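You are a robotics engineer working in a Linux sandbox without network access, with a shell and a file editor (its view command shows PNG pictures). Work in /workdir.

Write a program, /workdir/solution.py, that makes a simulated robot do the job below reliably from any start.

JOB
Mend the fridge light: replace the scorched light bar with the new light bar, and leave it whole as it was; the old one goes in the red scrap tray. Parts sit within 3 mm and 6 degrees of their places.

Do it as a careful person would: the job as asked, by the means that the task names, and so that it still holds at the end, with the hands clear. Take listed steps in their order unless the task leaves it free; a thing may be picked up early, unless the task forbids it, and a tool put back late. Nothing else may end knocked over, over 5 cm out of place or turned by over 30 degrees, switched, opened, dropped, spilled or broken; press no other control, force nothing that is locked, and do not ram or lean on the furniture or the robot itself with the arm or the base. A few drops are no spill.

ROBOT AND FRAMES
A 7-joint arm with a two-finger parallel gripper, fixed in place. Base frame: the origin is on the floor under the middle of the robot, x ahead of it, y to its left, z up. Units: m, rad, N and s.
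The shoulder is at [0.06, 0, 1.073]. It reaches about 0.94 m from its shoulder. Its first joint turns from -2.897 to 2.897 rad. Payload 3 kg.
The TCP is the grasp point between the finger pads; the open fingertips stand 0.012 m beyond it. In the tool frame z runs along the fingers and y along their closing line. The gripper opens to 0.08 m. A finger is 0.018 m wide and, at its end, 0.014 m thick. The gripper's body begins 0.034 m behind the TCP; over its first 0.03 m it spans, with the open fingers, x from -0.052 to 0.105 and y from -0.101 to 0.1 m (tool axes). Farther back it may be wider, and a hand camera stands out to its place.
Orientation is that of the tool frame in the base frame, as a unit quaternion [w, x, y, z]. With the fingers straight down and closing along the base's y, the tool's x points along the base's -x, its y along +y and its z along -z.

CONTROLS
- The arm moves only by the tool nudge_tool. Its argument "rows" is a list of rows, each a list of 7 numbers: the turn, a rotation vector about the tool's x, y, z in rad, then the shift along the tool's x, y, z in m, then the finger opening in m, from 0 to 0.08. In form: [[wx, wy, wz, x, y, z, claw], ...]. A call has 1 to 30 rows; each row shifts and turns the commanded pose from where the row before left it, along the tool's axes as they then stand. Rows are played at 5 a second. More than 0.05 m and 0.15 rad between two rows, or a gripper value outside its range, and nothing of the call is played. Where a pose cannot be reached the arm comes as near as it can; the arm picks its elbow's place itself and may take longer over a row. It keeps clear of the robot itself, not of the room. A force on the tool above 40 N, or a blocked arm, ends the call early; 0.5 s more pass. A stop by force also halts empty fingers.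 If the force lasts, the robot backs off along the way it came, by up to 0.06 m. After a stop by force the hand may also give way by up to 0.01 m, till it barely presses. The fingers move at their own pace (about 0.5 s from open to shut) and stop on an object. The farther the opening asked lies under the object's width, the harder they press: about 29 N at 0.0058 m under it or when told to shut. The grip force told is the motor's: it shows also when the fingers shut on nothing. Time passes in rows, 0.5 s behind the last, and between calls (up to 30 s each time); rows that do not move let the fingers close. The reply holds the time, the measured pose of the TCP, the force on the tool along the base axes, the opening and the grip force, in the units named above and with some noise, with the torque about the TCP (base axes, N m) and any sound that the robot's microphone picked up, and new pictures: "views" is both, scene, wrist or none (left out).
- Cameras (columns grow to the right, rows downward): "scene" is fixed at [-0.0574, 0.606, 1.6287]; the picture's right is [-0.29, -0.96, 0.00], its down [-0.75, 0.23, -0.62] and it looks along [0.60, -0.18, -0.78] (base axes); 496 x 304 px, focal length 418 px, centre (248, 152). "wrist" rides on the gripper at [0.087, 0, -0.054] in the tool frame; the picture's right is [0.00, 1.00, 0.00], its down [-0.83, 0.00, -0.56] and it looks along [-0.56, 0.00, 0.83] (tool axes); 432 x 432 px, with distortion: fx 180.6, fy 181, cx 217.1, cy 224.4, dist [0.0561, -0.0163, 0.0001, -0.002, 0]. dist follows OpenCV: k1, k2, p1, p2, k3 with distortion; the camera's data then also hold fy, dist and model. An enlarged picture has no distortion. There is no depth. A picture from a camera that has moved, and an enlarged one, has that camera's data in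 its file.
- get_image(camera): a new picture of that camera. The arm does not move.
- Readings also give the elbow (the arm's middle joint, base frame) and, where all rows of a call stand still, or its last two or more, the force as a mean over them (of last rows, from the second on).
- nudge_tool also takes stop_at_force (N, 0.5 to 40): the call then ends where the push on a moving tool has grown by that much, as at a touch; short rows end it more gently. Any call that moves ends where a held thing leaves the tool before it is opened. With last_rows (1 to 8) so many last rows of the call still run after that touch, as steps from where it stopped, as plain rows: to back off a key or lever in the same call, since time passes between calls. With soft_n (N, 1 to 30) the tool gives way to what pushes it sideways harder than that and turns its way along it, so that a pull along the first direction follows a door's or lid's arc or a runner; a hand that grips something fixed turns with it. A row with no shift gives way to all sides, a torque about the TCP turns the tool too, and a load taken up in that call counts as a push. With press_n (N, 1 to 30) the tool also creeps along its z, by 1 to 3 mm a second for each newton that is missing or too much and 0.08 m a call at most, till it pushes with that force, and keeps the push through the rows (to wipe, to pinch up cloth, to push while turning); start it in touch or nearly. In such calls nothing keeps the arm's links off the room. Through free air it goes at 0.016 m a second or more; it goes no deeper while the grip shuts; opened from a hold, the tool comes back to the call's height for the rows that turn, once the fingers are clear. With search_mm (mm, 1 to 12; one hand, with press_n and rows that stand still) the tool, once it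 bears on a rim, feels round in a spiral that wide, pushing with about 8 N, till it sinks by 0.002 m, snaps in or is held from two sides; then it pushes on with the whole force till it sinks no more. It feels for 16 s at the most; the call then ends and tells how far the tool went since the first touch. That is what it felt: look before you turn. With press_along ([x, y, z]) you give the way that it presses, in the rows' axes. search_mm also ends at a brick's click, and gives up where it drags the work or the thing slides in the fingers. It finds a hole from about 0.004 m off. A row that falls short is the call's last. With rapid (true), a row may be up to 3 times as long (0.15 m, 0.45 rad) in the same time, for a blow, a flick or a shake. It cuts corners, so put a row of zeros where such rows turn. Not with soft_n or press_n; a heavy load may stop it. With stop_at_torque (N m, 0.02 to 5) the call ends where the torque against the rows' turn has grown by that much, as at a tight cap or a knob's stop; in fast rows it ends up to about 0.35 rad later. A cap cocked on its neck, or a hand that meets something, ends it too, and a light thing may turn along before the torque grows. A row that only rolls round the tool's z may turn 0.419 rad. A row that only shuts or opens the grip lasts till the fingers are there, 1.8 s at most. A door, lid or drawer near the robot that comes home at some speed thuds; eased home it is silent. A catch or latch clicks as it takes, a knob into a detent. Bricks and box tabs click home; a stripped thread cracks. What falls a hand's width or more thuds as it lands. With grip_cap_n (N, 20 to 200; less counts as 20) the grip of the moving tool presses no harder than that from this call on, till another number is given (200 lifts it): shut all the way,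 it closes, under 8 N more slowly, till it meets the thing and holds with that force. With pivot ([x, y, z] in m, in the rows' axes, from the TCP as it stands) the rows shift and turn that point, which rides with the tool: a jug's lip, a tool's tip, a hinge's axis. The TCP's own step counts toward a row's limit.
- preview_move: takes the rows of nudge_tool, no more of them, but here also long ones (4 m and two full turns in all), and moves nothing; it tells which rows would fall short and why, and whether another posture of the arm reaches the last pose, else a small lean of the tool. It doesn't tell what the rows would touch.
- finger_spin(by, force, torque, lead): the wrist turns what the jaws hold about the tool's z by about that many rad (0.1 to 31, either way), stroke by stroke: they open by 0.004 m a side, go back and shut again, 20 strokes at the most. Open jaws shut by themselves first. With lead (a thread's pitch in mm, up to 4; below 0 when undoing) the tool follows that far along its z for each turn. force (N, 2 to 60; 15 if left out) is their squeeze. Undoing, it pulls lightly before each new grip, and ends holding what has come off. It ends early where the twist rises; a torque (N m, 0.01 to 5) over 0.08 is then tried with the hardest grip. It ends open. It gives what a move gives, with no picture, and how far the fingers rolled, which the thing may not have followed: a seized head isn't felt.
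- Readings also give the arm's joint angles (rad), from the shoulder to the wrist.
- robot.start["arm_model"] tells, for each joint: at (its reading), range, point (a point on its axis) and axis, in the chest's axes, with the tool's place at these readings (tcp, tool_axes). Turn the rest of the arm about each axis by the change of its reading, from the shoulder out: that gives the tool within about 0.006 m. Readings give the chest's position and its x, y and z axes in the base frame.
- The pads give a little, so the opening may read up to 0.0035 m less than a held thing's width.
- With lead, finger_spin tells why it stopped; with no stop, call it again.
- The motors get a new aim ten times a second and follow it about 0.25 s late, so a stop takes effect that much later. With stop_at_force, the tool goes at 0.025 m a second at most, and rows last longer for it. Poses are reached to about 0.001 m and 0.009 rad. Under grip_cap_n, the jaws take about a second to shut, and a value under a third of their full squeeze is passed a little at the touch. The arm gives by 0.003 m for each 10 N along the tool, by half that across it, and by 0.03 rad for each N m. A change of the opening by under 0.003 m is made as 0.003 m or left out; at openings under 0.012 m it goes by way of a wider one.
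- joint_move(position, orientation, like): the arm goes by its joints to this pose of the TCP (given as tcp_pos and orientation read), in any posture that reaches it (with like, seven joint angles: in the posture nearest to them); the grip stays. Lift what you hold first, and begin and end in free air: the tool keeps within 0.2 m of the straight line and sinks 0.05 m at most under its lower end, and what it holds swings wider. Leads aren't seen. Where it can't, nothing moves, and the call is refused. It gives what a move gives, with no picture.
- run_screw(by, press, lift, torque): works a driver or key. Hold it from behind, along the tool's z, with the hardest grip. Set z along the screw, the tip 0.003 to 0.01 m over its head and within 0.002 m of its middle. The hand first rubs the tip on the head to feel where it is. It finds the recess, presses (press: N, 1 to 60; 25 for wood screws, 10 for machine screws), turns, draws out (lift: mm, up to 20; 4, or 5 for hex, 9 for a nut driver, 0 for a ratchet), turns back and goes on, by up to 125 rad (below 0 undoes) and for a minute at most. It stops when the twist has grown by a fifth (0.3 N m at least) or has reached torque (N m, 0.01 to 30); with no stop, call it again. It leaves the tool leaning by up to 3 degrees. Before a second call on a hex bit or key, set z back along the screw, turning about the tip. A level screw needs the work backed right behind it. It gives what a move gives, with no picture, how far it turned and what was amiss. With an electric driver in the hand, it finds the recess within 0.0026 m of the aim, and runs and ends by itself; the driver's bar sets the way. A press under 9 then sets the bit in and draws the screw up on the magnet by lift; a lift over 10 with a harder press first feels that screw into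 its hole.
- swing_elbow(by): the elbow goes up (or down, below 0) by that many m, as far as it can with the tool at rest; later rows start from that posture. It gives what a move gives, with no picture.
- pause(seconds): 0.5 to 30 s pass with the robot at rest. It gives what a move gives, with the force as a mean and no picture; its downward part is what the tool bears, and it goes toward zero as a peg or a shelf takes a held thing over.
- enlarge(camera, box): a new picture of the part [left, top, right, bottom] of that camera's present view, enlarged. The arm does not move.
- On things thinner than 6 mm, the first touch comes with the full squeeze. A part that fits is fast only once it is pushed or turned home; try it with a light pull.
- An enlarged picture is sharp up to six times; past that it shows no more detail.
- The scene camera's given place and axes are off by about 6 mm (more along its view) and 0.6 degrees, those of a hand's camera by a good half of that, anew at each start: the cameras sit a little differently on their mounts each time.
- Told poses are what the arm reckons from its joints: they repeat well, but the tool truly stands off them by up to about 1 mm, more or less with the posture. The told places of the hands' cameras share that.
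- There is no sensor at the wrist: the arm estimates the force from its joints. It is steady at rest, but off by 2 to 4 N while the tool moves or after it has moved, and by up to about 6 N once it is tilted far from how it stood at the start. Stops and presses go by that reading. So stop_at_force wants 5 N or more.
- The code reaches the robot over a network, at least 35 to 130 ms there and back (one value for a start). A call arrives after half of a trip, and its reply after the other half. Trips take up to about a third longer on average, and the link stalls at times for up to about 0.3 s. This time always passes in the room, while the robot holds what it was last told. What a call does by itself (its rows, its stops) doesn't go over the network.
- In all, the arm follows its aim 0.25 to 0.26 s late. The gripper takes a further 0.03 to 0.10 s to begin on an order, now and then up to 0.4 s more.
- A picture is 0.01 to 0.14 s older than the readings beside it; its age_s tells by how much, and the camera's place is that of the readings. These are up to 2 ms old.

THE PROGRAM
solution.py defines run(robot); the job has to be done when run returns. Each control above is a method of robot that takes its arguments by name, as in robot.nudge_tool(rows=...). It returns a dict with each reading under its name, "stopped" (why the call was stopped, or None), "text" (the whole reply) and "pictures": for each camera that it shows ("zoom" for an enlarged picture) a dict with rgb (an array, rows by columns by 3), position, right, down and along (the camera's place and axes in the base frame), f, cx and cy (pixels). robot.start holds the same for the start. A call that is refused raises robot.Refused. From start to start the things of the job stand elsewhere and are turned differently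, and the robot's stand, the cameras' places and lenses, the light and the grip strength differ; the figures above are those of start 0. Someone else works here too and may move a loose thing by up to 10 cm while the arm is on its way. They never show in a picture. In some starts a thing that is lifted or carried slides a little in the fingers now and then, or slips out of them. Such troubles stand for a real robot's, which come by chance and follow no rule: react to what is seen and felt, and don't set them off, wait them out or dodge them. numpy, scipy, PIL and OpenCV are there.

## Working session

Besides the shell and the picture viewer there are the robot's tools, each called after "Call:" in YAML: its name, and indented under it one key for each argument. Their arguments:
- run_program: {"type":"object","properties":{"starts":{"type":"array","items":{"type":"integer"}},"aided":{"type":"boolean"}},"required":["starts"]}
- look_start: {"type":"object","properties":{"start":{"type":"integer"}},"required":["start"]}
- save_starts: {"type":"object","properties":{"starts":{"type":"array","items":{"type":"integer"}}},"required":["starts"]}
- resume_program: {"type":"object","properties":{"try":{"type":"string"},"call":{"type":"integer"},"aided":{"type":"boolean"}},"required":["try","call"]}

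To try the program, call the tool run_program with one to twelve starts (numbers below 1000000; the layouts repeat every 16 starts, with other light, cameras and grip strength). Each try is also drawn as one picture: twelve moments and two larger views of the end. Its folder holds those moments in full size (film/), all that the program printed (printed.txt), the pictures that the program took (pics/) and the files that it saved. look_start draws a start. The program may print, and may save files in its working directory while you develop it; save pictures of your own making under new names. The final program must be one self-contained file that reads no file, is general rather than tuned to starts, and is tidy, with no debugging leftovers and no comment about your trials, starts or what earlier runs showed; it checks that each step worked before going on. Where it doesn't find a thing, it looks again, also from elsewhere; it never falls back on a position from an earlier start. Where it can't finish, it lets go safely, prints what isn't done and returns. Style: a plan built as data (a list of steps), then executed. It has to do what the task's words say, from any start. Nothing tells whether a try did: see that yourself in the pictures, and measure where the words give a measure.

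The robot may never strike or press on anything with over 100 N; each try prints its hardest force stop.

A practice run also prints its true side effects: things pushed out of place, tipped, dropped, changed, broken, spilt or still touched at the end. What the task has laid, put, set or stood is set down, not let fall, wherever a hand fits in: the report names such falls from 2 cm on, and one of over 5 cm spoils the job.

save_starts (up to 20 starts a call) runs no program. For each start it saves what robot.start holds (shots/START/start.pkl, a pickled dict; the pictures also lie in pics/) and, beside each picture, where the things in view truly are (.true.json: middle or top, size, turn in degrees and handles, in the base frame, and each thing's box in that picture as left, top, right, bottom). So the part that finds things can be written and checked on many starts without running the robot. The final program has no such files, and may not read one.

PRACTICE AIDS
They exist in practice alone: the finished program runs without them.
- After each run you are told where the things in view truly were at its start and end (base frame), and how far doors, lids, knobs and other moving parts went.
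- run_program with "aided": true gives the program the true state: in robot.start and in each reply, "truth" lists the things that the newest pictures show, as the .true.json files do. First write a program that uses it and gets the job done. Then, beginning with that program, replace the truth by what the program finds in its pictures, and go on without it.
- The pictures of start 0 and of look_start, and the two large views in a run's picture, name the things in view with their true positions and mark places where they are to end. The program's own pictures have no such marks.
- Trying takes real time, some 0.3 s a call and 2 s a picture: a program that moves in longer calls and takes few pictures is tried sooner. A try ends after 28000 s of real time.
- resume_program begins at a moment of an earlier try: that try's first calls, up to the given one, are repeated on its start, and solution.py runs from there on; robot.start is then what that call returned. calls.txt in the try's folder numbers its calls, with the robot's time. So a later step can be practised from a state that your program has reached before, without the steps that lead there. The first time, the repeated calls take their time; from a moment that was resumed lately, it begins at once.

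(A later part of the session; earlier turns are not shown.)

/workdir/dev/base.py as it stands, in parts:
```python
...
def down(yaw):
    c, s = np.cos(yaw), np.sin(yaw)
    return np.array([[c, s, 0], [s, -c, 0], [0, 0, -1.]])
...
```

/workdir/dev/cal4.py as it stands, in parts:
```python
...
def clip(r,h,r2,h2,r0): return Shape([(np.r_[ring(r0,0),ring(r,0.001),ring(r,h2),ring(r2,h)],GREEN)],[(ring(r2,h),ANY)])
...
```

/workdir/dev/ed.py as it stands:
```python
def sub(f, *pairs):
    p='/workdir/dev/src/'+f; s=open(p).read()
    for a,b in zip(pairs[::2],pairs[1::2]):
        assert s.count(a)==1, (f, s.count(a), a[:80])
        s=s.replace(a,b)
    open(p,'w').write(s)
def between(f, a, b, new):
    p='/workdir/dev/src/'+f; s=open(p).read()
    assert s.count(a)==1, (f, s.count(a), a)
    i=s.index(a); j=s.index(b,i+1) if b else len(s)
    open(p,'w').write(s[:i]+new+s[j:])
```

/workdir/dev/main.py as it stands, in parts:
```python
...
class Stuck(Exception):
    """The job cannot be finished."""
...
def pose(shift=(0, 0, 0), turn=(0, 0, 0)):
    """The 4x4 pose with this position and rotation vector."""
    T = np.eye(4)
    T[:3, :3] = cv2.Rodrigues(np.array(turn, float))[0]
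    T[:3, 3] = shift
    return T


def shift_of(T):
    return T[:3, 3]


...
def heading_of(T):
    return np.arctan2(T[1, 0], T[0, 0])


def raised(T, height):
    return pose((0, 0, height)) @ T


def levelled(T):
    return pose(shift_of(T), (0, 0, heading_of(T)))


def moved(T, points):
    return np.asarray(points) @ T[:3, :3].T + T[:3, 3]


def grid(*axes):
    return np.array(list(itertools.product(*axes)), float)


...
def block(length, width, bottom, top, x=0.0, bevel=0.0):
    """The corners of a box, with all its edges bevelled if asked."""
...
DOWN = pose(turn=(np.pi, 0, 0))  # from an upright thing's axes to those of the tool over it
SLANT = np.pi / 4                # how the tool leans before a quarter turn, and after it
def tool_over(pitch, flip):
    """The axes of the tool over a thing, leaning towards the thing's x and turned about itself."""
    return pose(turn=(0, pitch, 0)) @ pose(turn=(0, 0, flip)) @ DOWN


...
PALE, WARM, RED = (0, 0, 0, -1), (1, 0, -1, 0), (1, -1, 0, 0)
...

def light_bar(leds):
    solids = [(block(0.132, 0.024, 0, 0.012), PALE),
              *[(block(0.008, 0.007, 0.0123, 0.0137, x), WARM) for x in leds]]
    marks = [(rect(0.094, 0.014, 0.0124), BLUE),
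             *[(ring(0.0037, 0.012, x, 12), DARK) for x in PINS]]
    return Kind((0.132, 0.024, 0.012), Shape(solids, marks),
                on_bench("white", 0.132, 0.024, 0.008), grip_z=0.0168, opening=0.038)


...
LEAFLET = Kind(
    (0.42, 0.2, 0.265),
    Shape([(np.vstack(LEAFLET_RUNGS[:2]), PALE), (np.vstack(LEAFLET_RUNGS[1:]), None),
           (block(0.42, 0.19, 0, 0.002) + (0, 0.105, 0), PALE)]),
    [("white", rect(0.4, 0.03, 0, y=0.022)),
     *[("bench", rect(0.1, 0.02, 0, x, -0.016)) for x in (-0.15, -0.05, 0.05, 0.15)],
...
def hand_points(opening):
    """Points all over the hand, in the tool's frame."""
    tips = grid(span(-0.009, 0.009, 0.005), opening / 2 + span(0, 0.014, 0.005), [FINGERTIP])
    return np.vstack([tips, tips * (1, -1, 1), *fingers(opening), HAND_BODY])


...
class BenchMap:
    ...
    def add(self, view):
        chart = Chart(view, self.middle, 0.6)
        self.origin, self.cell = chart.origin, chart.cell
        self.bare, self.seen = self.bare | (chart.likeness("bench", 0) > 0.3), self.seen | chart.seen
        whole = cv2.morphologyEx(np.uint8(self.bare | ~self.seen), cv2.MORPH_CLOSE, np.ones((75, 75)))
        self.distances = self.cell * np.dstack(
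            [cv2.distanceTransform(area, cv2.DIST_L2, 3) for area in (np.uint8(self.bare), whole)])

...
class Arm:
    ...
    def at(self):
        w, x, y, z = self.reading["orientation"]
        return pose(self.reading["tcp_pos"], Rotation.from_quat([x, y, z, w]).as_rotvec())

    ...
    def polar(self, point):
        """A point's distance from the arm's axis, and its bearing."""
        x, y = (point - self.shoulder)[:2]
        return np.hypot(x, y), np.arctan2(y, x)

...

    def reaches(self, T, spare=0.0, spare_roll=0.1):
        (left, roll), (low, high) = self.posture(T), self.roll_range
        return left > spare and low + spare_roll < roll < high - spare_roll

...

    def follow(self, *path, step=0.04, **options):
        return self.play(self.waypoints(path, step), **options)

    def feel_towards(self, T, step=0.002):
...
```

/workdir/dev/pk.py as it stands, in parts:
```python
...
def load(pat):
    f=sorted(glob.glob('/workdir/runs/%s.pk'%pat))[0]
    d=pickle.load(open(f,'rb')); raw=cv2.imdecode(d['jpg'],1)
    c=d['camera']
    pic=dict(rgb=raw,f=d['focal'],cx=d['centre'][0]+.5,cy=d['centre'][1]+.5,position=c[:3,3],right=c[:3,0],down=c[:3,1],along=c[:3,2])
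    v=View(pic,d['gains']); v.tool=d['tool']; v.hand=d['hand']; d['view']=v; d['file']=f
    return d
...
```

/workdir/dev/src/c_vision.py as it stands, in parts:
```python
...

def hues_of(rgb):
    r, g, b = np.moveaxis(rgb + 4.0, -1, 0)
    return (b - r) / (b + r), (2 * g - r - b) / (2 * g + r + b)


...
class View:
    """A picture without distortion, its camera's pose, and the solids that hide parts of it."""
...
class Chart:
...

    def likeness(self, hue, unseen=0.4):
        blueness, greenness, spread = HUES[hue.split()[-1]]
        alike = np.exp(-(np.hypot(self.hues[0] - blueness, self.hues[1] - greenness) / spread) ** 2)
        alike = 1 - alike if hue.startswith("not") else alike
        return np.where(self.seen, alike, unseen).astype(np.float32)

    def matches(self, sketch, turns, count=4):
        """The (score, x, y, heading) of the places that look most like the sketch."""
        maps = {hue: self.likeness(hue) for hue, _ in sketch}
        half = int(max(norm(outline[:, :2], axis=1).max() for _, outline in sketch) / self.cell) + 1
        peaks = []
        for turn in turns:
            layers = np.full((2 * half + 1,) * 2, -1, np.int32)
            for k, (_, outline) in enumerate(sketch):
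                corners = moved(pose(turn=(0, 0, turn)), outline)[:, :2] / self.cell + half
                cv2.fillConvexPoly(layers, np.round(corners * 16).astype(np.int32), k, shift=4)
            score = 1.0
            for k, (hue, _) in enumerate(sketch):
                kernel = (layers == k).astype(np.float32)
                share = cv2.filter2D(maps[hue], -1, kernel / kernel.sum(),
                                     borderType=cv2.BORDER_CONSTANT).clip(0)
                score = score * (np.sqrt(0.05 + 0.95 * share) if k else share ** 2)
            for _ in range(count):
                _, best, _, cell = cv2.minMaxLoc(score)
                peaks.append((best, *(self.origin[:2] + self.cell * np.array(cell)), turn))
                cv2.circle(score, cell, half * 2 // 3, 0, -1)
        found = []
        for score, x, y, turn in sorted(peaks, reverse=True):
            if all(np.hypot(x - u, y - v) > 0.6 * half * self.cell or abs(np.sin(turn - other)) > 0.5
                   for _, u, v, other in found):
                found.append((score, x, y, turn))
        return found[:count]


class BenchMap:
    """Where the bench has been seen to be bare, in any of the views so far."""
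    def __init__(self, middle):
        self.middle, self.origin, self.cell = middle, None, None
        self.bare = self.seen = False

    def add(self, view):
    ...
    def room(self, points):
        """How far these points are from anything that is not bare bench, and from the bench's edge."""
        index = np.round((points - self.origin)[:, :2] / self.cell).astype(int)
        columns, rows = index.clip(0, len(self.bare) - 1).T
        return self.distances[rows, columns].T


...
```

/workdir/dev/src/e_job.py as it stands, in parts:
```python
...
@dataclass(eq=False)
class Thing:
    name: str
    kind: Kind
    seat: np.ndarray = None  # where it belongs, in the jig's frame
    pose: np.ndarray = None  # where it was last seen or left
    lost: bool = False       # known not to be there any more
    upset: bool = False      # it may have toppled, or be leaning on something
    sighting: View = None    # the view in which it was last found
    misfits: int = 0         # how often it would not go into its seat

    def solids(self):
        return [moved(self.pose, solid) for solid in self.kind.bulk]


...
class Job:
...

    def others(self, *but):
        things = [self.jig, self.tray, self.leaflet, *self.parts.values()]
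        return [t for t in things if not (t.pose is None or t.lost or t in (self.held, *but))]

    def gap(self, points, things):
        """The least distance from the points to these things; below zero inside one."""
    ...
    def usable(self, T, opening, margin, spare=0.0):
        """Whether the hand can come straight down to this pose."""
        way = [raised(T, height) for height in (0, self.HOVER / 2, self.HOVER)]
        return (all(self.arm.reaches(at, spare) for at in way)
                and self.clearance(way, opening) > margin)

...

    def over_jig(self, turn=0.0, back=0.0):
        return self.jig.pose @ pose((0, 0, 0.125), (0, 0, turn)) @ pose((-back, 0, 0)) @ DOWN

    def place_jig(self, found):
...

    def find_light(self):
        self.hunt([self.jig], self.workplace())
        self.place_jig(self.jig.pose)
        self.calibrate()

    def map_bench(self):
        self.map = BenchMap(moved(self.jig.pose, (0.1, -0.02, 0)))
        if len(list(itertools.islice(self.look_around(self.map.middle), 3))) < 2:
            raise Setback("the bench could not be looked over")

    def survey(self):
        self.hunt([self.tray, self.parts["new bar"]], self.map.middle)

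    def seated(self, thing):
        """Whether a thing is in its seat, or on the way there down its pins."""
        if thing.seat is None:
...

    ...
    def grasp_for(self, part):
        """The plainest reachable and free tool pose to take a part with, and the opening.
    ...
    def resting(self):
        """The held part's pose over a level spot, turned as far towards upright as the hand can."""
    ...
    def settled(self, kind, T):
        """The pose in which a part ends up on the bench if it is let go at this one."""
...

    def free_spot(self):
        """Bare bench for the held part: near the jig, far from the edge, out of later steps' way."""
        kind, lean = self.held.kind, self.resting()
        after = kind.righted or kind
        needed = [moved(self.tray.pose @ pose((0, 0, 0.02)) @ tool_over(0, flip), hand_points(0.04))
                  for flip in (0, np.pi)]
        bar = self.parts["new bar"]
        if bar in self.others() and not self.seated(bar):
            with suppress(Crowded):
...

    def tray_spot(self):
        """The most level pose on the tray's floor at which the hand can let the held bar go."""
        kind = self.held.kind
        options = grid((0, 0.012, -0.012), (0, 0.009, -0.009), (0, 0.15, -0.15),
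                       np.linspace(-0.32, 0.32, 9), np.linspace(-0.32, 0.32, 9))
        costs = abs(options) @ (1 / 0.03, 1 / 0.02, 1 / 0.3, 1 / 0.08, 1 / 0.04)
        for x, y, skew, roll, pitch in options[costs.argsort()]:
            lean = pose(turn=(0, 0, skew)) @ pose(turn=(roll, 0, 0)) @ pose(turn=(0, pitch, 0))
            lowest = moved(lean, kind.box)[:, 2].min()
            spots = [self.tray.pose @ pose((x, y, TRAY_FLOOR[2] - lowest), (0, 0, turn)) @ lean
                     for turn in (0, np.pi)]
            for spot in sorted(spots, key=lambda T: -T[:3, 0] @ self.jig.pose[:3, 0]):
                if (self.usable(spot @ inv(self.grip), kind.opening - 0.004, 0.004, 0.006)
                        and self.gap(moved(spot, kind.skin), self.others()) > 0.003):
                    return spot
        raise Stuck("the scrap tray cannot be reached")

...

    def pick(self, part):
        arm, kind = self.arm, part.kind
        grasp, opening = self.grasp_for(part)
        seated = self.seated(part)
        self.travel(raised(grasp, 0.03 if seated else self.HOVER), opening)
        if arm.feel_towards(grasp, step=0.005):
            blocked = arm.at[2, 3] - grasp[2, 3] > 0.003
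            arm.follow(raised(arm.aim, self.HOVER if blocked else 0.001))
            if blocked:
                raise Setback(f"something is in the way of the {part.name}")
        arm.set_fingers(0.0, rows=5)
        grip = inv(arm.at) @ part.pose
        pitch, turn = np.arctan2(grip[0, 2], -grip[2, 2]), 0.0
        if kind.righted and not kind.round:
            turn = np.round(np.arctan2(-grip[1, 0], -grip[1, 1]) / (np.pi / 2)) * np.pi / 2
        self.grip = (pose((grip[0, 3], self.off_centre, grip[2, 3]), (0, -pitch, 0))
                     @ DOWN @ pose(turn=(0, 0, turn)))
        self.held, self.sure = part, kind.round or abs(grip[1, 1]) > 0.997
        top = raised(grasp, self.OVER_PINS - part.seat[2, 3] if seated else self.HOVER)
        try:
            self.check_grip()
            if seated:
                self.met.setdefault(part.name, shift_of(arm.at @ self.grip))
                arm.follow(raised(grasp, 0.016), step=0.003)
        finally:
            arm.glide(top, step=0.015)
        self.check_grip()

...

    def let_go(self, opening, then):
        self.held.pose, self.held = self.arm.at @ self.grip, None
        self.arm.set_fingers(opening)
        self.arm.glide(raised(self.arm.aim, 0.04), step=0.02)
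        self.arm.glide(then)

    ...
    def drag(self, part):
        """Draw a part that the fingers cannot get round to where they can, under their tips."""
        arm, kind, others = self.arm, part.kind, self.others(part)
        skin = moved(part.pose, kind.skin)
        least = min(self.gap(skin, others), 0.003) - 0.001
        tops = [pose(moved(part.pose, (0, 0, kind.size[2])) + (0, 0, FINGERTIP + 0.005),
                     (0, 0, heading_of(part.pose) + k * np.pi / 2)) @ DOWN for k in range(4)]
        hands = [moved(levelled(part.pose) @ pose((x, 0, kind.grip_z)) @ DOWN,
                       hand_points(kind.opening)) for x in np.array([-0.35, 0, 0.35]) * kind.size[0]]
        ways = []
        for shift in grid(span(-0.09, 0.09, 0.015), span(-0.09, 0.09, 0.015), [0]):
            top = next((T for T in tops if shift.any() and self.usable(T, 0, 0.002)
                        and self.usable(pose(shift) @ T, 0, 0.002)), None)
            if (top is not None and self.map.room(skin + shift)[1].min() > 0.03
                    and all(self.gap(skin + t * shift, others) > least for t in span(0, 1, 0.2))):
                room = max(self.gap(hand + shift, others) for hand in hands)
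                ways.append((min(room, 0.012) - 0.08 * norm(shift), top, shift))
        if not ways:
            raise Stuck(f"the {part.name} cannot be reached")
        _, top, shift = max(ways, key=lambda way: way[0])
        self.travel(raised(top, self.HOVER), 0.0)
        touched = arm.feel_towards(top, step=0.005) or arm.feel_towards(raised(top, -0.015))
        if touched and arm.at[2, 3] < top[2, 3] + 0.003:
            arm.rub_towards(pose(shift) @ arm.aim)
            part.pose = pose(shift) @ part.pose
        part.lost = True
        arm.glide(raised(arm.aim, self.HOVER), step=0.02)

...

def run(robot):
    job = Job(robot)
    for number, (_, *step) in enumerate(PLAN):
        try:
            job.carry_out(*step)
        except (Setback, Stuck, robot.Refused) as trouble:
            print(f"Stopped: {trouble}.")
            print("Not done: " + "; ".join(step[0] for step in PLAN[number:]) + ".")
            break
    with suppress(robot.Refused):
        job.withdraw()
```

Call:
run_program:
  starts: [121,105,137,124,125,126,127,138]
  aided: true

```text
start 121: the program ran to its end; ended at 351 s after 211 calls; force stops 0; side effects: none; picture: runs/041_start121/film.png
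truly, at the start (base frame, m): new light bar middle [0.307, 0.55, 0.746], turned -134.0 degrees; reflector middle [0.307, 0.732, 0.792], turned -45.0 degrees; diffuser middle [0.307, 0.732, 0.802], turned -45.0 degrees; push clip middle [0.268, 0.772, 0.804], turned -45.0 degrees; push clip middle [0.347, 0.692, 0.804], turned -45.0 degrees; light cover middle [0.307, 0.732, 0.795], turned -45.0 degrees; scorched light bar middle [0.307, 0.732, 0.78], turned -45.0 degrees; red scrap tray top [0.543, 0.554, 0.744], turned 119.0 degrees; scrap tray middle [0.543, 0.554, 0.752], turned 119.0 degrees
truly, at the end (base frame, m): new light bar middle [0.307, 0.733, 0.78], turned -45.0 degrees; reflector middle [0.307, 0.733, 0.792], turned -45.0 degrees; diffuser middle [0.307, 0.733, 0.802], turned -45.0 degrees; push clip middle [0.268, 0.772, 0.804], turned -44.0 degrees; push clip middle [0.347, 0.692, 0.804], turned -46.0 degrees; light cover middle [0.307, 0.732, 0.795], turned -45.0 degrees; scorched light bar middle [0.544, 0.555, 0.75], turned -61.0 degrees; red scrap tray top [0.543, 0.554, 0.744], turned 119.0 degrees
calls 211 pics 49

start 105: the program ran to its end; ended at 380 s after 221 calls; force stops 0; side effects: none; picture: runs/041_start105/film.png
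truly, at the start (base frame, m): new light bar middle [0.307, 0.55, 0.746], turned -134.0 degrees; reflector middle [0.307, 0.732, 0.792], turned -45.0 degrees; diffuser middle [0.307, 0.732, 0.802], turned -45.0 degrees; push clip middle [0.268, 0.772, 0.804], turned -45.0 degrees; light cover middle [0.307, 0.732, 0.795], turned -45.0 degrees; scorched light bar middle [0.307, 0.732, 0.78], turned -45.0 degrees; red scrap tray top [0.543, 0.554, 0.744], turned 119.0 degrees
truly, at the end (base frame, m): new light bar middle [0.307, 0.733, 0.78], turned -45.0 degrees; reflector middle [0.307, 0.732, 0.792], turned -45.0 degrees; diffuser middle [0.307, 0.733, 0.802], turned -45.0 degrees; push clip middle [0.268, 0.772, 0.804], turned -45.0 degrees; push clip middle [0.347, 0.692, 0.804], turned -46.0 degrees; light cover middle [0.307, 0.732, 0.795], turned -45.0 degrees; scorched light bar middle [0.543, 0.555, 0.75], turned -61.0 degrees; red scrap tray top [0.543, 0.554, 0.744], turned 119.0 degrees
calls 221 pics 52 ['the arm was stopped on its way', 'the diffuser is not in the hand']

start 137: the program ran to its end; ended at 373 s after 214 calls; force stops 0; side effects: none; picture: runs/041_start137/film.png
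truly, at the start (base frame, m): new light bar middle [0.307, 0.55, 0.746], turned -134.0 degrees; reflector middle [0.307, 0.732, 0.792], turned -45.0 degrees; diffuser middle [0.307, 0.732, 0.802], turned -45.0 degrees; push clip middle [0.268, 0.772, 0.804], turned -45.0 degrees; push clip middle [0.347, 0.692, 0.804], turned -45.0 degrees; light cover middle [0.307, 0.732, 0.795], turned -45.0 degrees; scorched light bar middle [0.307, 0.732, 0.78], turned -45.0 degrees; red scrap tray top [0.543, 0.554, 0.744], turned 119.0 degrees
truly, at the end (base frame, m): new light bar middle [0.308, 0.732, 0.78], turned -45.0 degrees; reflector middle [0.308, 0.732, 0.792], turned -45.0 degrees; diffuser middle [0.308, 0.732, 0.802], turned -45.0 degrees; push clip middle [0.268, 0.772, 0.804], turned -45.0 degrees; push clip middle [0.347, 0.692, 0.804], turned -44.0 degrees; light cover middle [0.307, 0.732, 0.795], turned -45.0 degrees; scorched light bar middle [0.543, 0.554, 0.75], turned -61.0 degrees; red scrap tray top [0.543, 0.554, 0.744], turned 119.0 degrees
calls 214 pics 52

start 124: the program ran to its end; ended at 347 s after 209 calls; force stops 0; side effects: none; picture: runs/041_start124/film.png
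truly, at the start (base frame, m): new light bar middle [0.441, 0.698, 0.746], turned -21.0 degrees; reflector middle [0.237, 0.732, 0.792], turned -45.0 degrees; diffuser middle [0.237, 0.732, 0.802], turned -45.0 degrees; push clip middle [0.197, 0.771, 0.804], turned -45.0 degrees; push clip middle [0.276, 0.692, 0.804], turned -45.0 degrees; light cover middle [0.237, 0.732, 0.795], turned -45.0 degrees; scorched light bar middle [0.237, 0.732, 0.78], turned -45.0 degrees; red scrap tray top [0.546, 0.554, 0.744], turned -123.0 degrees; scrap tray middle [0.546, 0.554, 0.752], turned -123.0 degrees
truly, at the end (base frame, m): new light bar middle [0.236, 0.732, 0.78], turned -45.0 degrees; reflector middle [0.237, 0.732, 0.792], turned -45.0 degrees; diffuser middle [0.236, 0.733, 0.802], turned -45.0 degrees; push clip middle [0.197, 0.771, 0.804], turned -45.0 degrees; push clip middle [0.276, 0.692, 0.804], turned -44.0 degrees; light cover middle [0.237, 0.732, 0.795], turned -45.0 degrees; scorched light bar middle [0.547, 0.555, 0.75], turned -123.0 degrees; red scrap tray top [0.546, 0.554, 0.744], turned -123.0 degrees
calls 209 pics 49

start 125: the program ran to its end; ended at 345 s after 214 calls; force stops 0; side effects: none; picture: runs/041_start125/film.png
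truly, at the start (base frame, m): new light bar middle [0.509, 0.642, 0.746], turned -168.0 degrees; reflector middle [0.202, 0.697, 0.792], turned -45.0 degrees; diffuser middle [0.202, 0.697, 0.802], turned -45.0 degrees; push clip middle [0.162, 0.736, 0.804], turned -45.0 degrees; push clip middle [0.241, 0.657, 0.804], turned -45.0 degrees; light cover middle [0.202, 0.697, 0.795], turned -45.0 degrees; scorched light bar middle [0.202, 0.697, 0.78], turned -45.0 degrees; red scrap tray top [0.338, 0.412, 0.744], turned -11.0 degrees; scrap tray middle [0.338, 0.412, 0.752], turned -11.0 degrees
truly, at the end (base frame, m): new light bar middle [0.202, 0.697, 0.78], turned 135.0 degrees; reflector middle [0.202, 0.697, 0.792], turned -45.0 degrees; diffuser middle [0.202, 0.697, 0.802], turned -45.0 degrees; push clip middle [0.162, 0.736, 0.804], turned -46.0 degrees; push clip middle [0.241, 0.657, 0.804], turned -45.0 degrees; light cover middle [0.202, 0.697, 0.795], turned -45.0 degrees; scorched light bar middle [0.338, 0.413, 0.75], turned -11.0 degrees; red scrap tray top [0.338, 0.412, 0.744], turned -11.0 degrees; scrap tray middle [0.338, 0.412, 0.752], turned -11.0 degrees
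calls 214 pics 52

start 126: the program ran to its end; ended at 351 s after 209 calls; force stops 0; side effects: none; picture: runs/041_start126/film.png
truly, at the start (base frame, m): new light bar middle [0.497, 0.573, 0.746], turned -5.0 degrees; reflector middle [0.308, 0.661, 0.792], turned -45.0 degrees; diffuser middle [0.308, 0.661, 0.802], turned -45.0 degrees; push clip middle [0.268, 0.701, 0.804], turned -45.0 degrees; push clip middle [0.347, 0.622, 0.804], turned -45.0 degrees; light cover middle [0.308, 0.661, 0.795], turned -45.0 degrees; scorched light bar middle [0.308, 0.661, 0.78], turned -45.0 degrees; red scrap tray top [0.424, 0.384, 0.744], turned -84.0 degrees; scrap tray middle [0.424, 0.384, 0.752], turned -84.0 degrees
truly, at the end (base frame, m): new light bar middle [0.307, 0.662, 0.78], turned -45.0 degrees; reflector middle [0.308, 0.661, 0.792], turned -45.0 degrees; diffuser middle [0.308, 0.661, 0.802], turned -45.0 degrees; push clip middle [0.268, 0.701, 0.804], turned -45.0 degrees; push clip middle [0.347, 0.622, 0.804], turned -44.0 degrees; light cover middle [0.308, 0.661, 0.795], turned -45.0 degrees; scorched light bar middle [0.425, 0.384, 0.75], turned -84.0 degrees; red scrap tray top [0.424, 0.384, 0.744], turned -84.0 degrees; scrap tray middle [0.424, 0.384, 0.752], turned -84.0 degrees
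calls 209 pics 49

start 127: the program ran to its end; ended at 376 s after 228 calls; force stops 0; side effects: none; picture: runs/041_start127/film.png
truly, at the start (base frame, m): new light bar middle [0.592, 0.336, 0.746], turned 106.0 degrees; reflector middle [0.485, 0.4, 0.792], turned -90.0 degrees; diffuser middle [0.485, 0.4, 0.802], turned -90.0 degrees; push clip middle [0.485, 0.456, 0.804], turned -90.0 degrees; push clip middle [0.485, 0.344, 0.804], turned -90.0 degrees; light cover middle [0.485, 0.4, 0.795], turned -90.0 degrees; scorched light bar middle [0.485, 0.4, 0.78], turned -90.0 degrees; red scrap tray top [0.649, 0.106, 0.744], turned 16.0 degrees; scrap tray middle [0.649, 0.106, 0.752], turned 16.0 degrees
truly, at the end (base frame, m): new light bar middle [0.485, 0.4, 0.78], turned 90.0 degrees; reflector middle [0.486, 0.399, 0.792], turned -90.0 degrees; diffuser middle [0.486, 0.399, 0.802], turned -90.0 degrees; push clip middle [0.485, 0.456, 0.804], turned -91.0 degrees; push clip middle [0.485, 0.344, 0.804], turned -90.0 degrees; light cover middle [0.485, 0.4, 0.795], turned -90.0 degrees; scorched light bar middle [0.65, 0.106, 0.75], turned -164.0 degrees; red scrap tray top [0.649, 0.106, 0.744], turned 16.0 degrees
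calls 228 pics 58 ['the arm was stopped on its way', 'the cover is not in the hand', 'the cover does not lie right']

start 138: the program ran to its end; ended at 368 s after 221 calls; force stops 0; side effects: none; picture: runs/041_start138/film.png
truly, at the start (base frame, m): new light bar middle [0.503, 0.673, 0.746], turned -156.0 degrees; reflector middle [0.307, 0.732, 0.792], turned -45.0 degrees; diffuser middle [0.307, 0.732, 0.802], turned -45.0 degrees; push clip middle [0.268, 0.772, 0.804], turned -45.0 degrees; push clip middle [0.347, 0.692, 0.804], turned -45.0 degrees; light cover middle [0.307, 0.732, 0.795], turned -45.0 degrees; scorched light bar middle [0.307, 0.732, 0.78], turned -45.0 degrees; red scrap tray top [0.594, 0.498, 0.744], turned 40.0 degrees; scrap tray middle [0.594, 0.498, 0.752], turned 40.0 degrees
truly, at the end (base frame, m): new light bar middle [0.308, 0.732, 0.78], turned 135.0 degrees; reflector middle [0.308, 0.732, 0.792], turned -45.0 degrees; diffuser middle [0.308, 0.732, 0.802], turned -45.0 degrees; push clip middle [0.268, 0.772, 0.804], turned -47.0 degrees; push clip middle [0.347, 0.692, 0.804], turned -44.0 degrees; light cover middle [0.307, 0.732, 0.795], turned -45.0 degrees; scorched light bar middle [0.594, 0.497, 0.75], turned 40.0 degrees; red scrap tray top [0.594, 0.498, 0.744], turned 40.0 degrees
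calls 221 pics 52 ['the arm was stopped on its way', 'the new bar is not in the hand']
```

```bash
cd /workdir; cp -r dev/src dev/src_v5; awk 'length>100{print FILENAME":"FNR": "$0}' dev/src/[a-e]_*.py; python3 -m pyflakes dev/main.py 2>&1 | head; python3 - <<'EOF'
import ast,re
s=open('dev/main.py').read(); t=ast.parse(s)
names=set()
for n in ast.walk(t):
    if isinstance(n,(ast.FunctionDef,ast.ClassDef)):
        names.add(n.name)
        if not ast.get_docstring(n) and not n.name.startswith('__'): print('nodoc',n.name,end='; ')
    if isinstance(n,ast.Name) and isinstance(n.ctx,ast.Store): names.add(n.id)
    if isinstance(n,ast.Attribute) and isinstance(n.ctx,ast.Store): names.add(n.attr)
print()
print([n for n in names if len(re.findall(r'\b'+n+r'\b',s))<2])
EOF
grep -l Traceback runs/0[234]*/log.txt | head
```

```text
dev/src/b_models.py:121: JIG_SOLIDS = [(block(0.2, 0.1, 0, 0.0125, bevel=0.002), PALE), (block(0.244, 0.024, 0, 0.004), PALE),
dev/src/c_vision.py:90:             if all(np.hypot(x - u, y - v) > 0.6 * half * self.cell or abs(np.sin(turn - other)) > 0.5
dev/src/c_vision.py:106:         self.bare, self.seen = self.bare | (chart.likeness("bench", 0) > 0.3), self.seen | chart.seen
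dev/src/c_vision.py:107:         whole = cv2.morphologyEx(np.uint8(self.bare | ~self.seen), cv2.MORPH_CLOSE, np.ones((75, 75)))
dev/src/c_vision.py:112:         """How far these points are from anything that is not bare bench, and from the bench's edge."""
dev/src/c_vision.py:166:         line = (at + aside * normal[:, ::-1] * (-1, 1))[:, None] + offsets[:, None] * normal[:, None]
dev/src/c_vision.py:225:         sights = [(view, planes, lambda x, start=inv(view.camera) @ guess: start @ pose(x[:3], x[3:]))
dev/src/c_vision.py:295:                        for loop in loops if len(loop) == 4 for a, b in zip(loop, np.roll(loop, -1, 0))
dev/src/d_arm.py:124:         """Follow a path through free air, and there learn how far the commanded pose has drifted."""
dev/src/e_job.py:155:         """Tell how high a clip lies by where, along the line it was sighted on, it shows from here."""
dev/src/e_job.py:352:         sides = sorted(itertools.product(turns, (0, np.pi) if kind.righted else [0]), key=lambda side: (
dev/src/e_job.py:359:         costs = (abs(options - best) / (min(0.03, most / 2), 0.12, 0.06, 0.12, 0.02, 0.002, 50)).sum(1)
dev/src/e_job.py:398:         """Bare bench for the held part: near the jig, far from the edge, out of later steps' way."""
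dev/src/e_job.py:422:                         and self.usable(raised(spot, after.grip_z) @ DOWN, after.opening, margin, 0.02)
dev/src/e_job.py:427:                     hold = self.settled(kind, turned) @ pose((after.grip_x, 0, after.grip_z + 0.003))
dev/src/e_job.py:430:                                 self.usable(hold @ tool_over(SLANT, flip), after.opening, 0.002, 0.02)
dev/src/e_job.py:562:                        hand_points(kind.opening)) for x in np.array([-0.35, 0, 0.35]) * kind.size[0]]
python3.13: No module named pyflakes
nodoc shift_of; nodoc turn_of; nodoc heading_of; nodoc raised; nodoc levelled; nodoc moved; nodoc grid; nodoc span; nodoc ring; nodoc rect; nodoc light_bar; nodoc camera_pose; nodoc hues_of; nodoc Thing; nodoc run; nodoc likeness; nodoc add; nodoc scores; nodoc at; nodoc width; nodoc reaches; nodoc follow; nodoc set_fingers; nodoc solids; nodoc others; nodoc over_jig; nodoc find_light; nodoc map_bench; nodoc survey; nodoc pick; nodoc let_go; nodoc split; nodoc sight; nodoc height; 
['run', '__post_init__']
runs/025_start15/log.txt
```

```bash
cd /workdir; grep -A14 Traceback runs/025_start15/log.txt | tail -5 | cut -c1-200; PYTHONPATH=dev python3 - <<'EOF'
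from ed import *
sub('b_models.py',
"""JIG_SOLIDS = [(block(0.2, 0.1, 0, 0.0125, bevel=0.002), PALE), (block(0.244, 0.024, 0, 0.004), PALE),
              (block(0.164, 0.06, 0.012, 0.034), None),
""",
"""JIG_SOLIDS = [(block(0.2, 0.1, 0, 0.0125, bevel=0.002), PALE),
              (block(0.244, 0.024, 0, 0.004), PALE), (block(0.164, 0.06, 0.012, 0.034), None),
""",
"def light_bar(leds):\n", 'def light_bar(leds):\n    """A light bar with bright LEDs at these places along it."""\n')
sub('c_vision.py',
"def hues_of(rgb):\n", 'def hues_of(rgb):\n    """Blueness and greenness, whatever the brightness."""\n',
"    def likeness(self, hue, unseen=0.4):\n", '    def likeness(self, hue, unseen=0.4):\n        """How much each cell looks like a hue, from 0 to 1."""\n',
"""        found = []
        for score, x, y, turn in sorted(peaks, reverse=True):
            if all(np.hypot(x - u, y - v) > 0.6 * half * self.cell or abs(np.sin(turn - other)) > 0.5
""",
"""        found, apart = [], 0.6 * half * self.cell
        for score, x, y, turn in sorted(peaks, reverse=True):
            if all(np.hypot(x - u, y - v) > apart or abs(np.sin(turn - other)) > 0.5
""",
"""        self.middle, self.origin, self.cell = middle, None, None
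        self.bare = self.seen = False
""",
"""        self.middle = middle
        self.origin = self.cell = self.distances = None
        self.bare = self.seen = np.uint8(0)
""",
"""        self.bare, self.seen = self.bare | (chart.likeness("bench", 0) > 0.3), self.seen | chart.seen
        whole = cv2.morphologyEx(np.uint8(self.bare | ~self.seen), cv2.MORPH_CLOSE, np.ones((75, 75)))
        self.distances = self.cell * np.dstack(
            [cv2.distanceTransform(area, cv2.DIST_L2, 3) for area in (np.uint8(self.bare), whole)])
""",
"""        self.bare = self.bare | (chart.likeness("bench", unseen=0) > 0.3)
        self.seen = self.seen | chart.seen
        whole = cv2.morphologyEx(self.bare | (1 - self.seen), cv2.MORPH_CLOSE, np.ones((75, 75)))
        self.distances = self.cell * np.dstack(
            [cv2.distanceTransform(area, cv2.DIST_L2, 3) for area in (self.bare, whole)])
""",
'"""How far these points are from anything that is not bare bench, and from the bench\'s edge."""',
'"""How far these points are from all that is not bare bench, and from the bench\'s edge."""',
"""        line = (at + aside * normal[:, ::-1] * (-1, 1))[:, None] + offsets[:, None] * normal[:, None]
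""",
"""        middle = at + aside * normal[:, ::-1] * (-1, 1)
        line = middle[:, None] + offsets[:, None] * normal[:, None]
""",
"""        sights = [(view, planes, lambda x, start=inv(view.camera) @ guess: start @ pose(x[:3], x[3:]))
""",
"""        sights = [(view, planes, lambda x, T=inv(view.camera) @ guess: T @ pose(x[:3], x[3:]))
""",
"""                       for loop in loops if len(loop) == 4 for a, b in zip(loop, np.roll(loop, -1, 0))
""",
"""                       for loop in loops if len(loop) == 4
                       for a, b in zip(loop, np.roll(loop, -1, 0))
""")
sub('d_arm.py',
'"""Follow a path through free air, and there learn how far the commanded pose has drifted."""',
'"""Follow a path through free air, and learn there how the commanded pose has drifted."""',
"    def reaches(self, T, spare=0.0, spare_roll=0.1):\n",
'    def reaches(self, T, spare=0.0, spare_roll=0.1):\n        """Whether the arm can take this tool pose with so much reach and roll to spare."""\n',
"    def follow(self, *path, step=0.04, **options):\n",
'    def follow(self, *path, step=0.04, **options):\n        """Go through these poses in rows of this length; False if the arm stopped."""\n')
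sub('e_job.py',
"class Thing:\n", 'class Thing:\n    """One thing on the bench, and what is known of it."""\n',
"    def others(self, *but):\n", '    def others(self, *but):\n        """The things that are known to stand about, apart from these and the one held."""\n',
'"""Tell how high a clip lies by where, along the line it was sighted on, it shows from here."""',
'"""Tell how high a clip lies by where on its first line of sight it shows from here."""',
"    def over_jig(self, turn=0.0, back=0.0):\n", '    def over_jig(self, turn=0.0, back=0.0):\n        """The tool pose from which the light is looked at."""\n',
"    def find_light(self):\n", '    def find_light(self):\n        """Find the jig with the light on it, and measure it closely."""\n',
"    def map_bench(self):\n", '    def map_bench(self):\n        """Look over the bench from several sides, for room to lay the parts down."""\n',
"    def survey(self):\n", '    def survey(self):\n        """Find the loose things."""\n',
"    def pick(self, part):\n", '    def pick(self, part):\n        """Grip a part and lift it clear, drawing it slowly out of its seat if it is in it."""\n',
"    def let_go(self, opening, then):\n", '    def let_go(self, opening, then):\n        """Open the fingers, draw them straight up and go on to a pose."""\n',
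"""        sides = sorted(itertools.product(turns, (0, np.pi) if kind.righted else [0]), key=lambda side: (
            -np.cos(heading_of(part.pose) + sum(side) - heading_of(self.jig.pose))))
""",
"""        askew = heading_of(part.pose) - heading_of(self.jig.pose)
        sides = sorted(itertools.product(turns, (0, np.pi) if kind.righted else [0]),
                       key=lambda side: -np.cos(askew + sum(side)))
""",
"""        costs = (abs(options - best) / (min(0.03, most / 2), 0.12, 0.06, 0.12, 0.02, 0.002, 50)).sum(1)
""",
"""        units = (min(0.03, most / 2), 0.12, 0.06, 0.12, 0.02, 0.002, 50)
        costs = (abs(options - best) / units).sum(1)
""",
"""        hands = [moved(levelled(part.pose) @ pose((x, 0, kind.grip_z)) @ DOWN,
                       hand_points(kind.opening)) for x in np.array([-0.35, 0, 0.35]) * kind.size[0]]
""",
"""        hands = [moved(levelled(part.pose) @ pose((x * kind.size[0], 0, kind.grip_z)) @ DOWN,
                       hand_points(kind.opening)) for x in (-0.35, 0, 0.35)]
""",
"def run(robot):\n", 'def run(robot):\n    """Carry out the plan step by step, and end with the hand empty and clear."""\n')
between('e_job.py', "    def free_spot(self):", "    def tray_spot(self):",
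'''    def keep_free(self):
        """Points that the hand will need later on: over the tray and round the new bar."""
        points = [moved(self.tray.pose @ pose((0, 0, 0.02)) @ tool_over(0, flip), hand_points(0.04))
                  for flip in (0, np.pi)]
        bar = self.parts["new bar"]
        if bar in self.others() and not self.seated(bar):
            with suppress(Crowded):
                grasp, opening = self.grasp_for(bar)
                points.append(moved(grasp, hand_points(opening)))
        return np.vstack(points)

    def can_lay(self, T):
        """Whether the held part can be let go at this pose and, if need be, turned further."""
        kind = self.held.kind
        after = kind.righted or kind
        if not self.usable(T @ inv(self.grip), kind.opening, 0.003, 0.01):
            return False
        hold = self.settled(kind, T) @ pose((after.grip_x, 0, after.grip_z + 0.003))
        return not after.righted or any(
            self.usable(hold @ tool_over(SLANT, flip), after.opening, 0.002, 0.02)
            for flip in (0, np.pi))

    def free_spot(self):
        """Bare bench for the held part: near the jig, far from the edge and out of the way."""
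        kind, lean, needed = self.held.kind, self.resting(), self.keep_free()
        after = kind.righted or kind
        offsets = grid(np.arange(-0.45, 0.6, 0.0125), np.arange(-0.35, 0.35, 0.0125), [0])
        shelter = np.minimum(self.map.room(moved(self.jig.pose, offsets))[1], 0.22)
        own_side = shift_of(self.held.seat) * (2, 2, 0)
        slews = np.array([0, 0.7, -0.7] if kind.righted else [0])
        costs = (norm(offsets - own_side, axis=1) - 1.8 * shelter)[:, None] + 0.2 * abs(slews)
        for margin, border in ((0.009, 0.04), (0.009, 0.025), (0.004, 0.015)):
            for index, slew in zip(*np.unravel_index(costs.argsort(axis=None), costs.shape)):
                spot = self.jig.pose @ pose(offsets[index])
                if kind.righted:  # the hand can lean farthest across the arm
                    bearing = self.arm.polar(shift_of(spot))[1]
                    spot = pose(shift_of(spot), (0, 0, bearing + np.pi / 2 + slews[slew]))
                skin, grasp = moved(spot, after.skin), raised(spot, after.grip_z) @ DOWN
                if (self.map.room(skin)[0].min() > border
                        and all(norm(shift_of(spot - bad)) > 0.06 for bad in self.blocked)
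                        and self.usable(grasp, after.opening, margin, 0.02)
                        and self.gap(skin, self.others()) > min(border, 0.03)
                        and self.gap(needed, [Thing("", after, pose=spot)]) > 0.004):
                    for T in (spot @ lean, spot @ pose(turn=(0, 0, np.pi)) @ lean):
                        if self.can_lay(T):
                            return T
        raise Stuck(f"there is no room to lay the {self.held.name} down")

''')
EOF
dev/mk.sh; awk 'length>100{print FILENAME":"FNR": "$0}' dev/src/[a-e]_*.py; python3 - <<'EOF'
import pickle,glob,sys,numpy as np,cv2
sys.path.insert(0,'dev')
import main as m
f=sorted(glob.glob('runs/041_start121/fit/*LEAFLET.pk'))
bm=None
for p in f[1:4]:
    d=pickle.load(open(p,'rb'))
    rgb=cv2.imdecode(d['jpg'],1)
    cam=d['camera']
    v=m.View(dict(rgb=rgb,f=d['focal'],cx=d['centre'][0]+.5,cy=d['centre'][1]+.5,position=cam[:3,3],right=cam[:3,0],down=cam[:3,1],along=cam[:3,2]),d['gains']); v.hand=d['hand']
    bm=bm or m.BenchMap(m.moved(d['jig'],(0.1,-0.02,0))); bm.add(v)
print(bm.bare.dtype,bm.seen.dtype,bm.distances.shape,bm.room(np.array([[0.1,0.7,0.74],[0.6,0.3,0.74]])))
cv2.imwrite('pics/bm.png',np.hstack([bm.bare*255,bm.seen*255,np.uint8((bm.distances[...,1]*800).clip(0,255))])[::-1])
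EOF
```

```text
  File "solution.py", line 1403, in withdraw
    arm.feel_towards(raised(start, self.bench - start[2, 3]), step=0.005)
    ~~~~~~~~~~~~~~~~^^^^^^^^^^^^^^^^^^^^^^^^^^^^^^^^^^^^^^^^^^^^^^^^^^^^^
  File "solution.py", line 757, in feel_towards
    return not self.follow(T, step=step, stop_at_force=6)
1545 dev/main.py
uint8 uint8 (480, 480, 2) [[0.06400602 0.        ]
 [0.35155898 0.5675938 ]]
```

View /workdir/pics/bm.png

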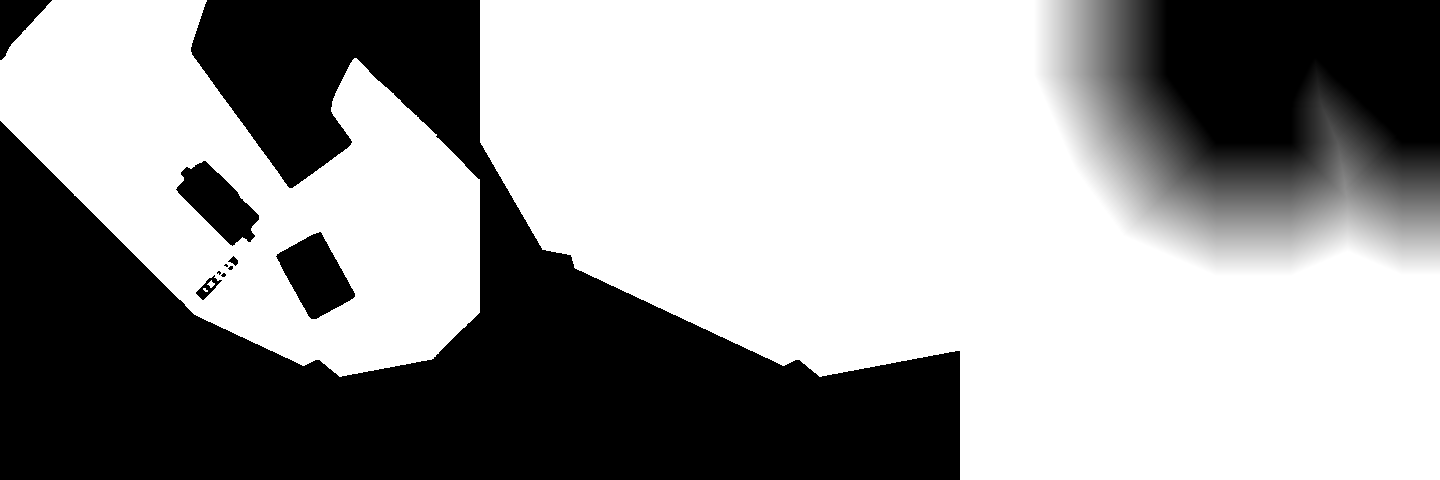

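```bash
cd /workdir; tail -4 runs/025_start15/log.txt | cut -c1-300; PYTHONPATH=dev python3 - <<'EOF'
from ed import *
sub('c_vision.py',
"        self.bare = self.seen = np.uint8(0)\n", "        self.bare = np.uint8(0)\n",
"        self.seen = self.seen | chart.seen\n", "",
"cv2.morphologyEx(self.bare | (1 - self.seen), cv2.MORPH_CLOSE, np.ones((75, 75)))",
"cv2.morphologyEx(self.bare, cv2.MORPH_CLOSE, np.ones((75, 75)))")
EOF
dev/mk.sh; cat > dev/maps2.py <<'EOF'
import pickle,glob,sys,numpy as np,cv2
sys.path.insert(0,'dev')
import main as m
ims=[]
for run in sorted(glob.glob(sys.argv[1])):
    f=sorted(glob.glob(run+'/fit/*LEAFLET.pk'))
    bm=None
    for p in f[1:4]:
        d=pickle.load(open(p,'rb'))
        if d['jig'] is None: continue
        rgb=cv2.imdecode(d['jpg'],1); cam=d['camera']
        v=m.View(dict(rgb=rgb,f=d['focal'],cx=d['centre'][0]+.5,cy=d['centre'][1]+.5,position=cam[:3,3],right=cam[:3,0],down=cam[:3,1],along=cam[:3,2]),d['gains']); v.hand=d['hand']
        bm=bm or m.BenchMap(m.moved(d['jig'],(0.1,-0.02,0))); bm.add(v)
    im=np.dstack([bm.bare*120,np.uint8((bm.distances[...,1].clip(0,.22)*1100)),bm.bare*0])[::-1]
    ims.append(cv2.resize(im,(300,300)))
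while len(ims)%4: ims.append(ims[0]*0)
cv2.imwrite('pics/bm.png',np.vstack([np.hstack(ims[i:i+4]) for i in range(0,len(ims),4)]))
EOF
python3 dev/maps2.py "runs/041*"
```

```text
Refused: row 1 steps farther than a row can; nothing moved

1544 dev/main.py
```

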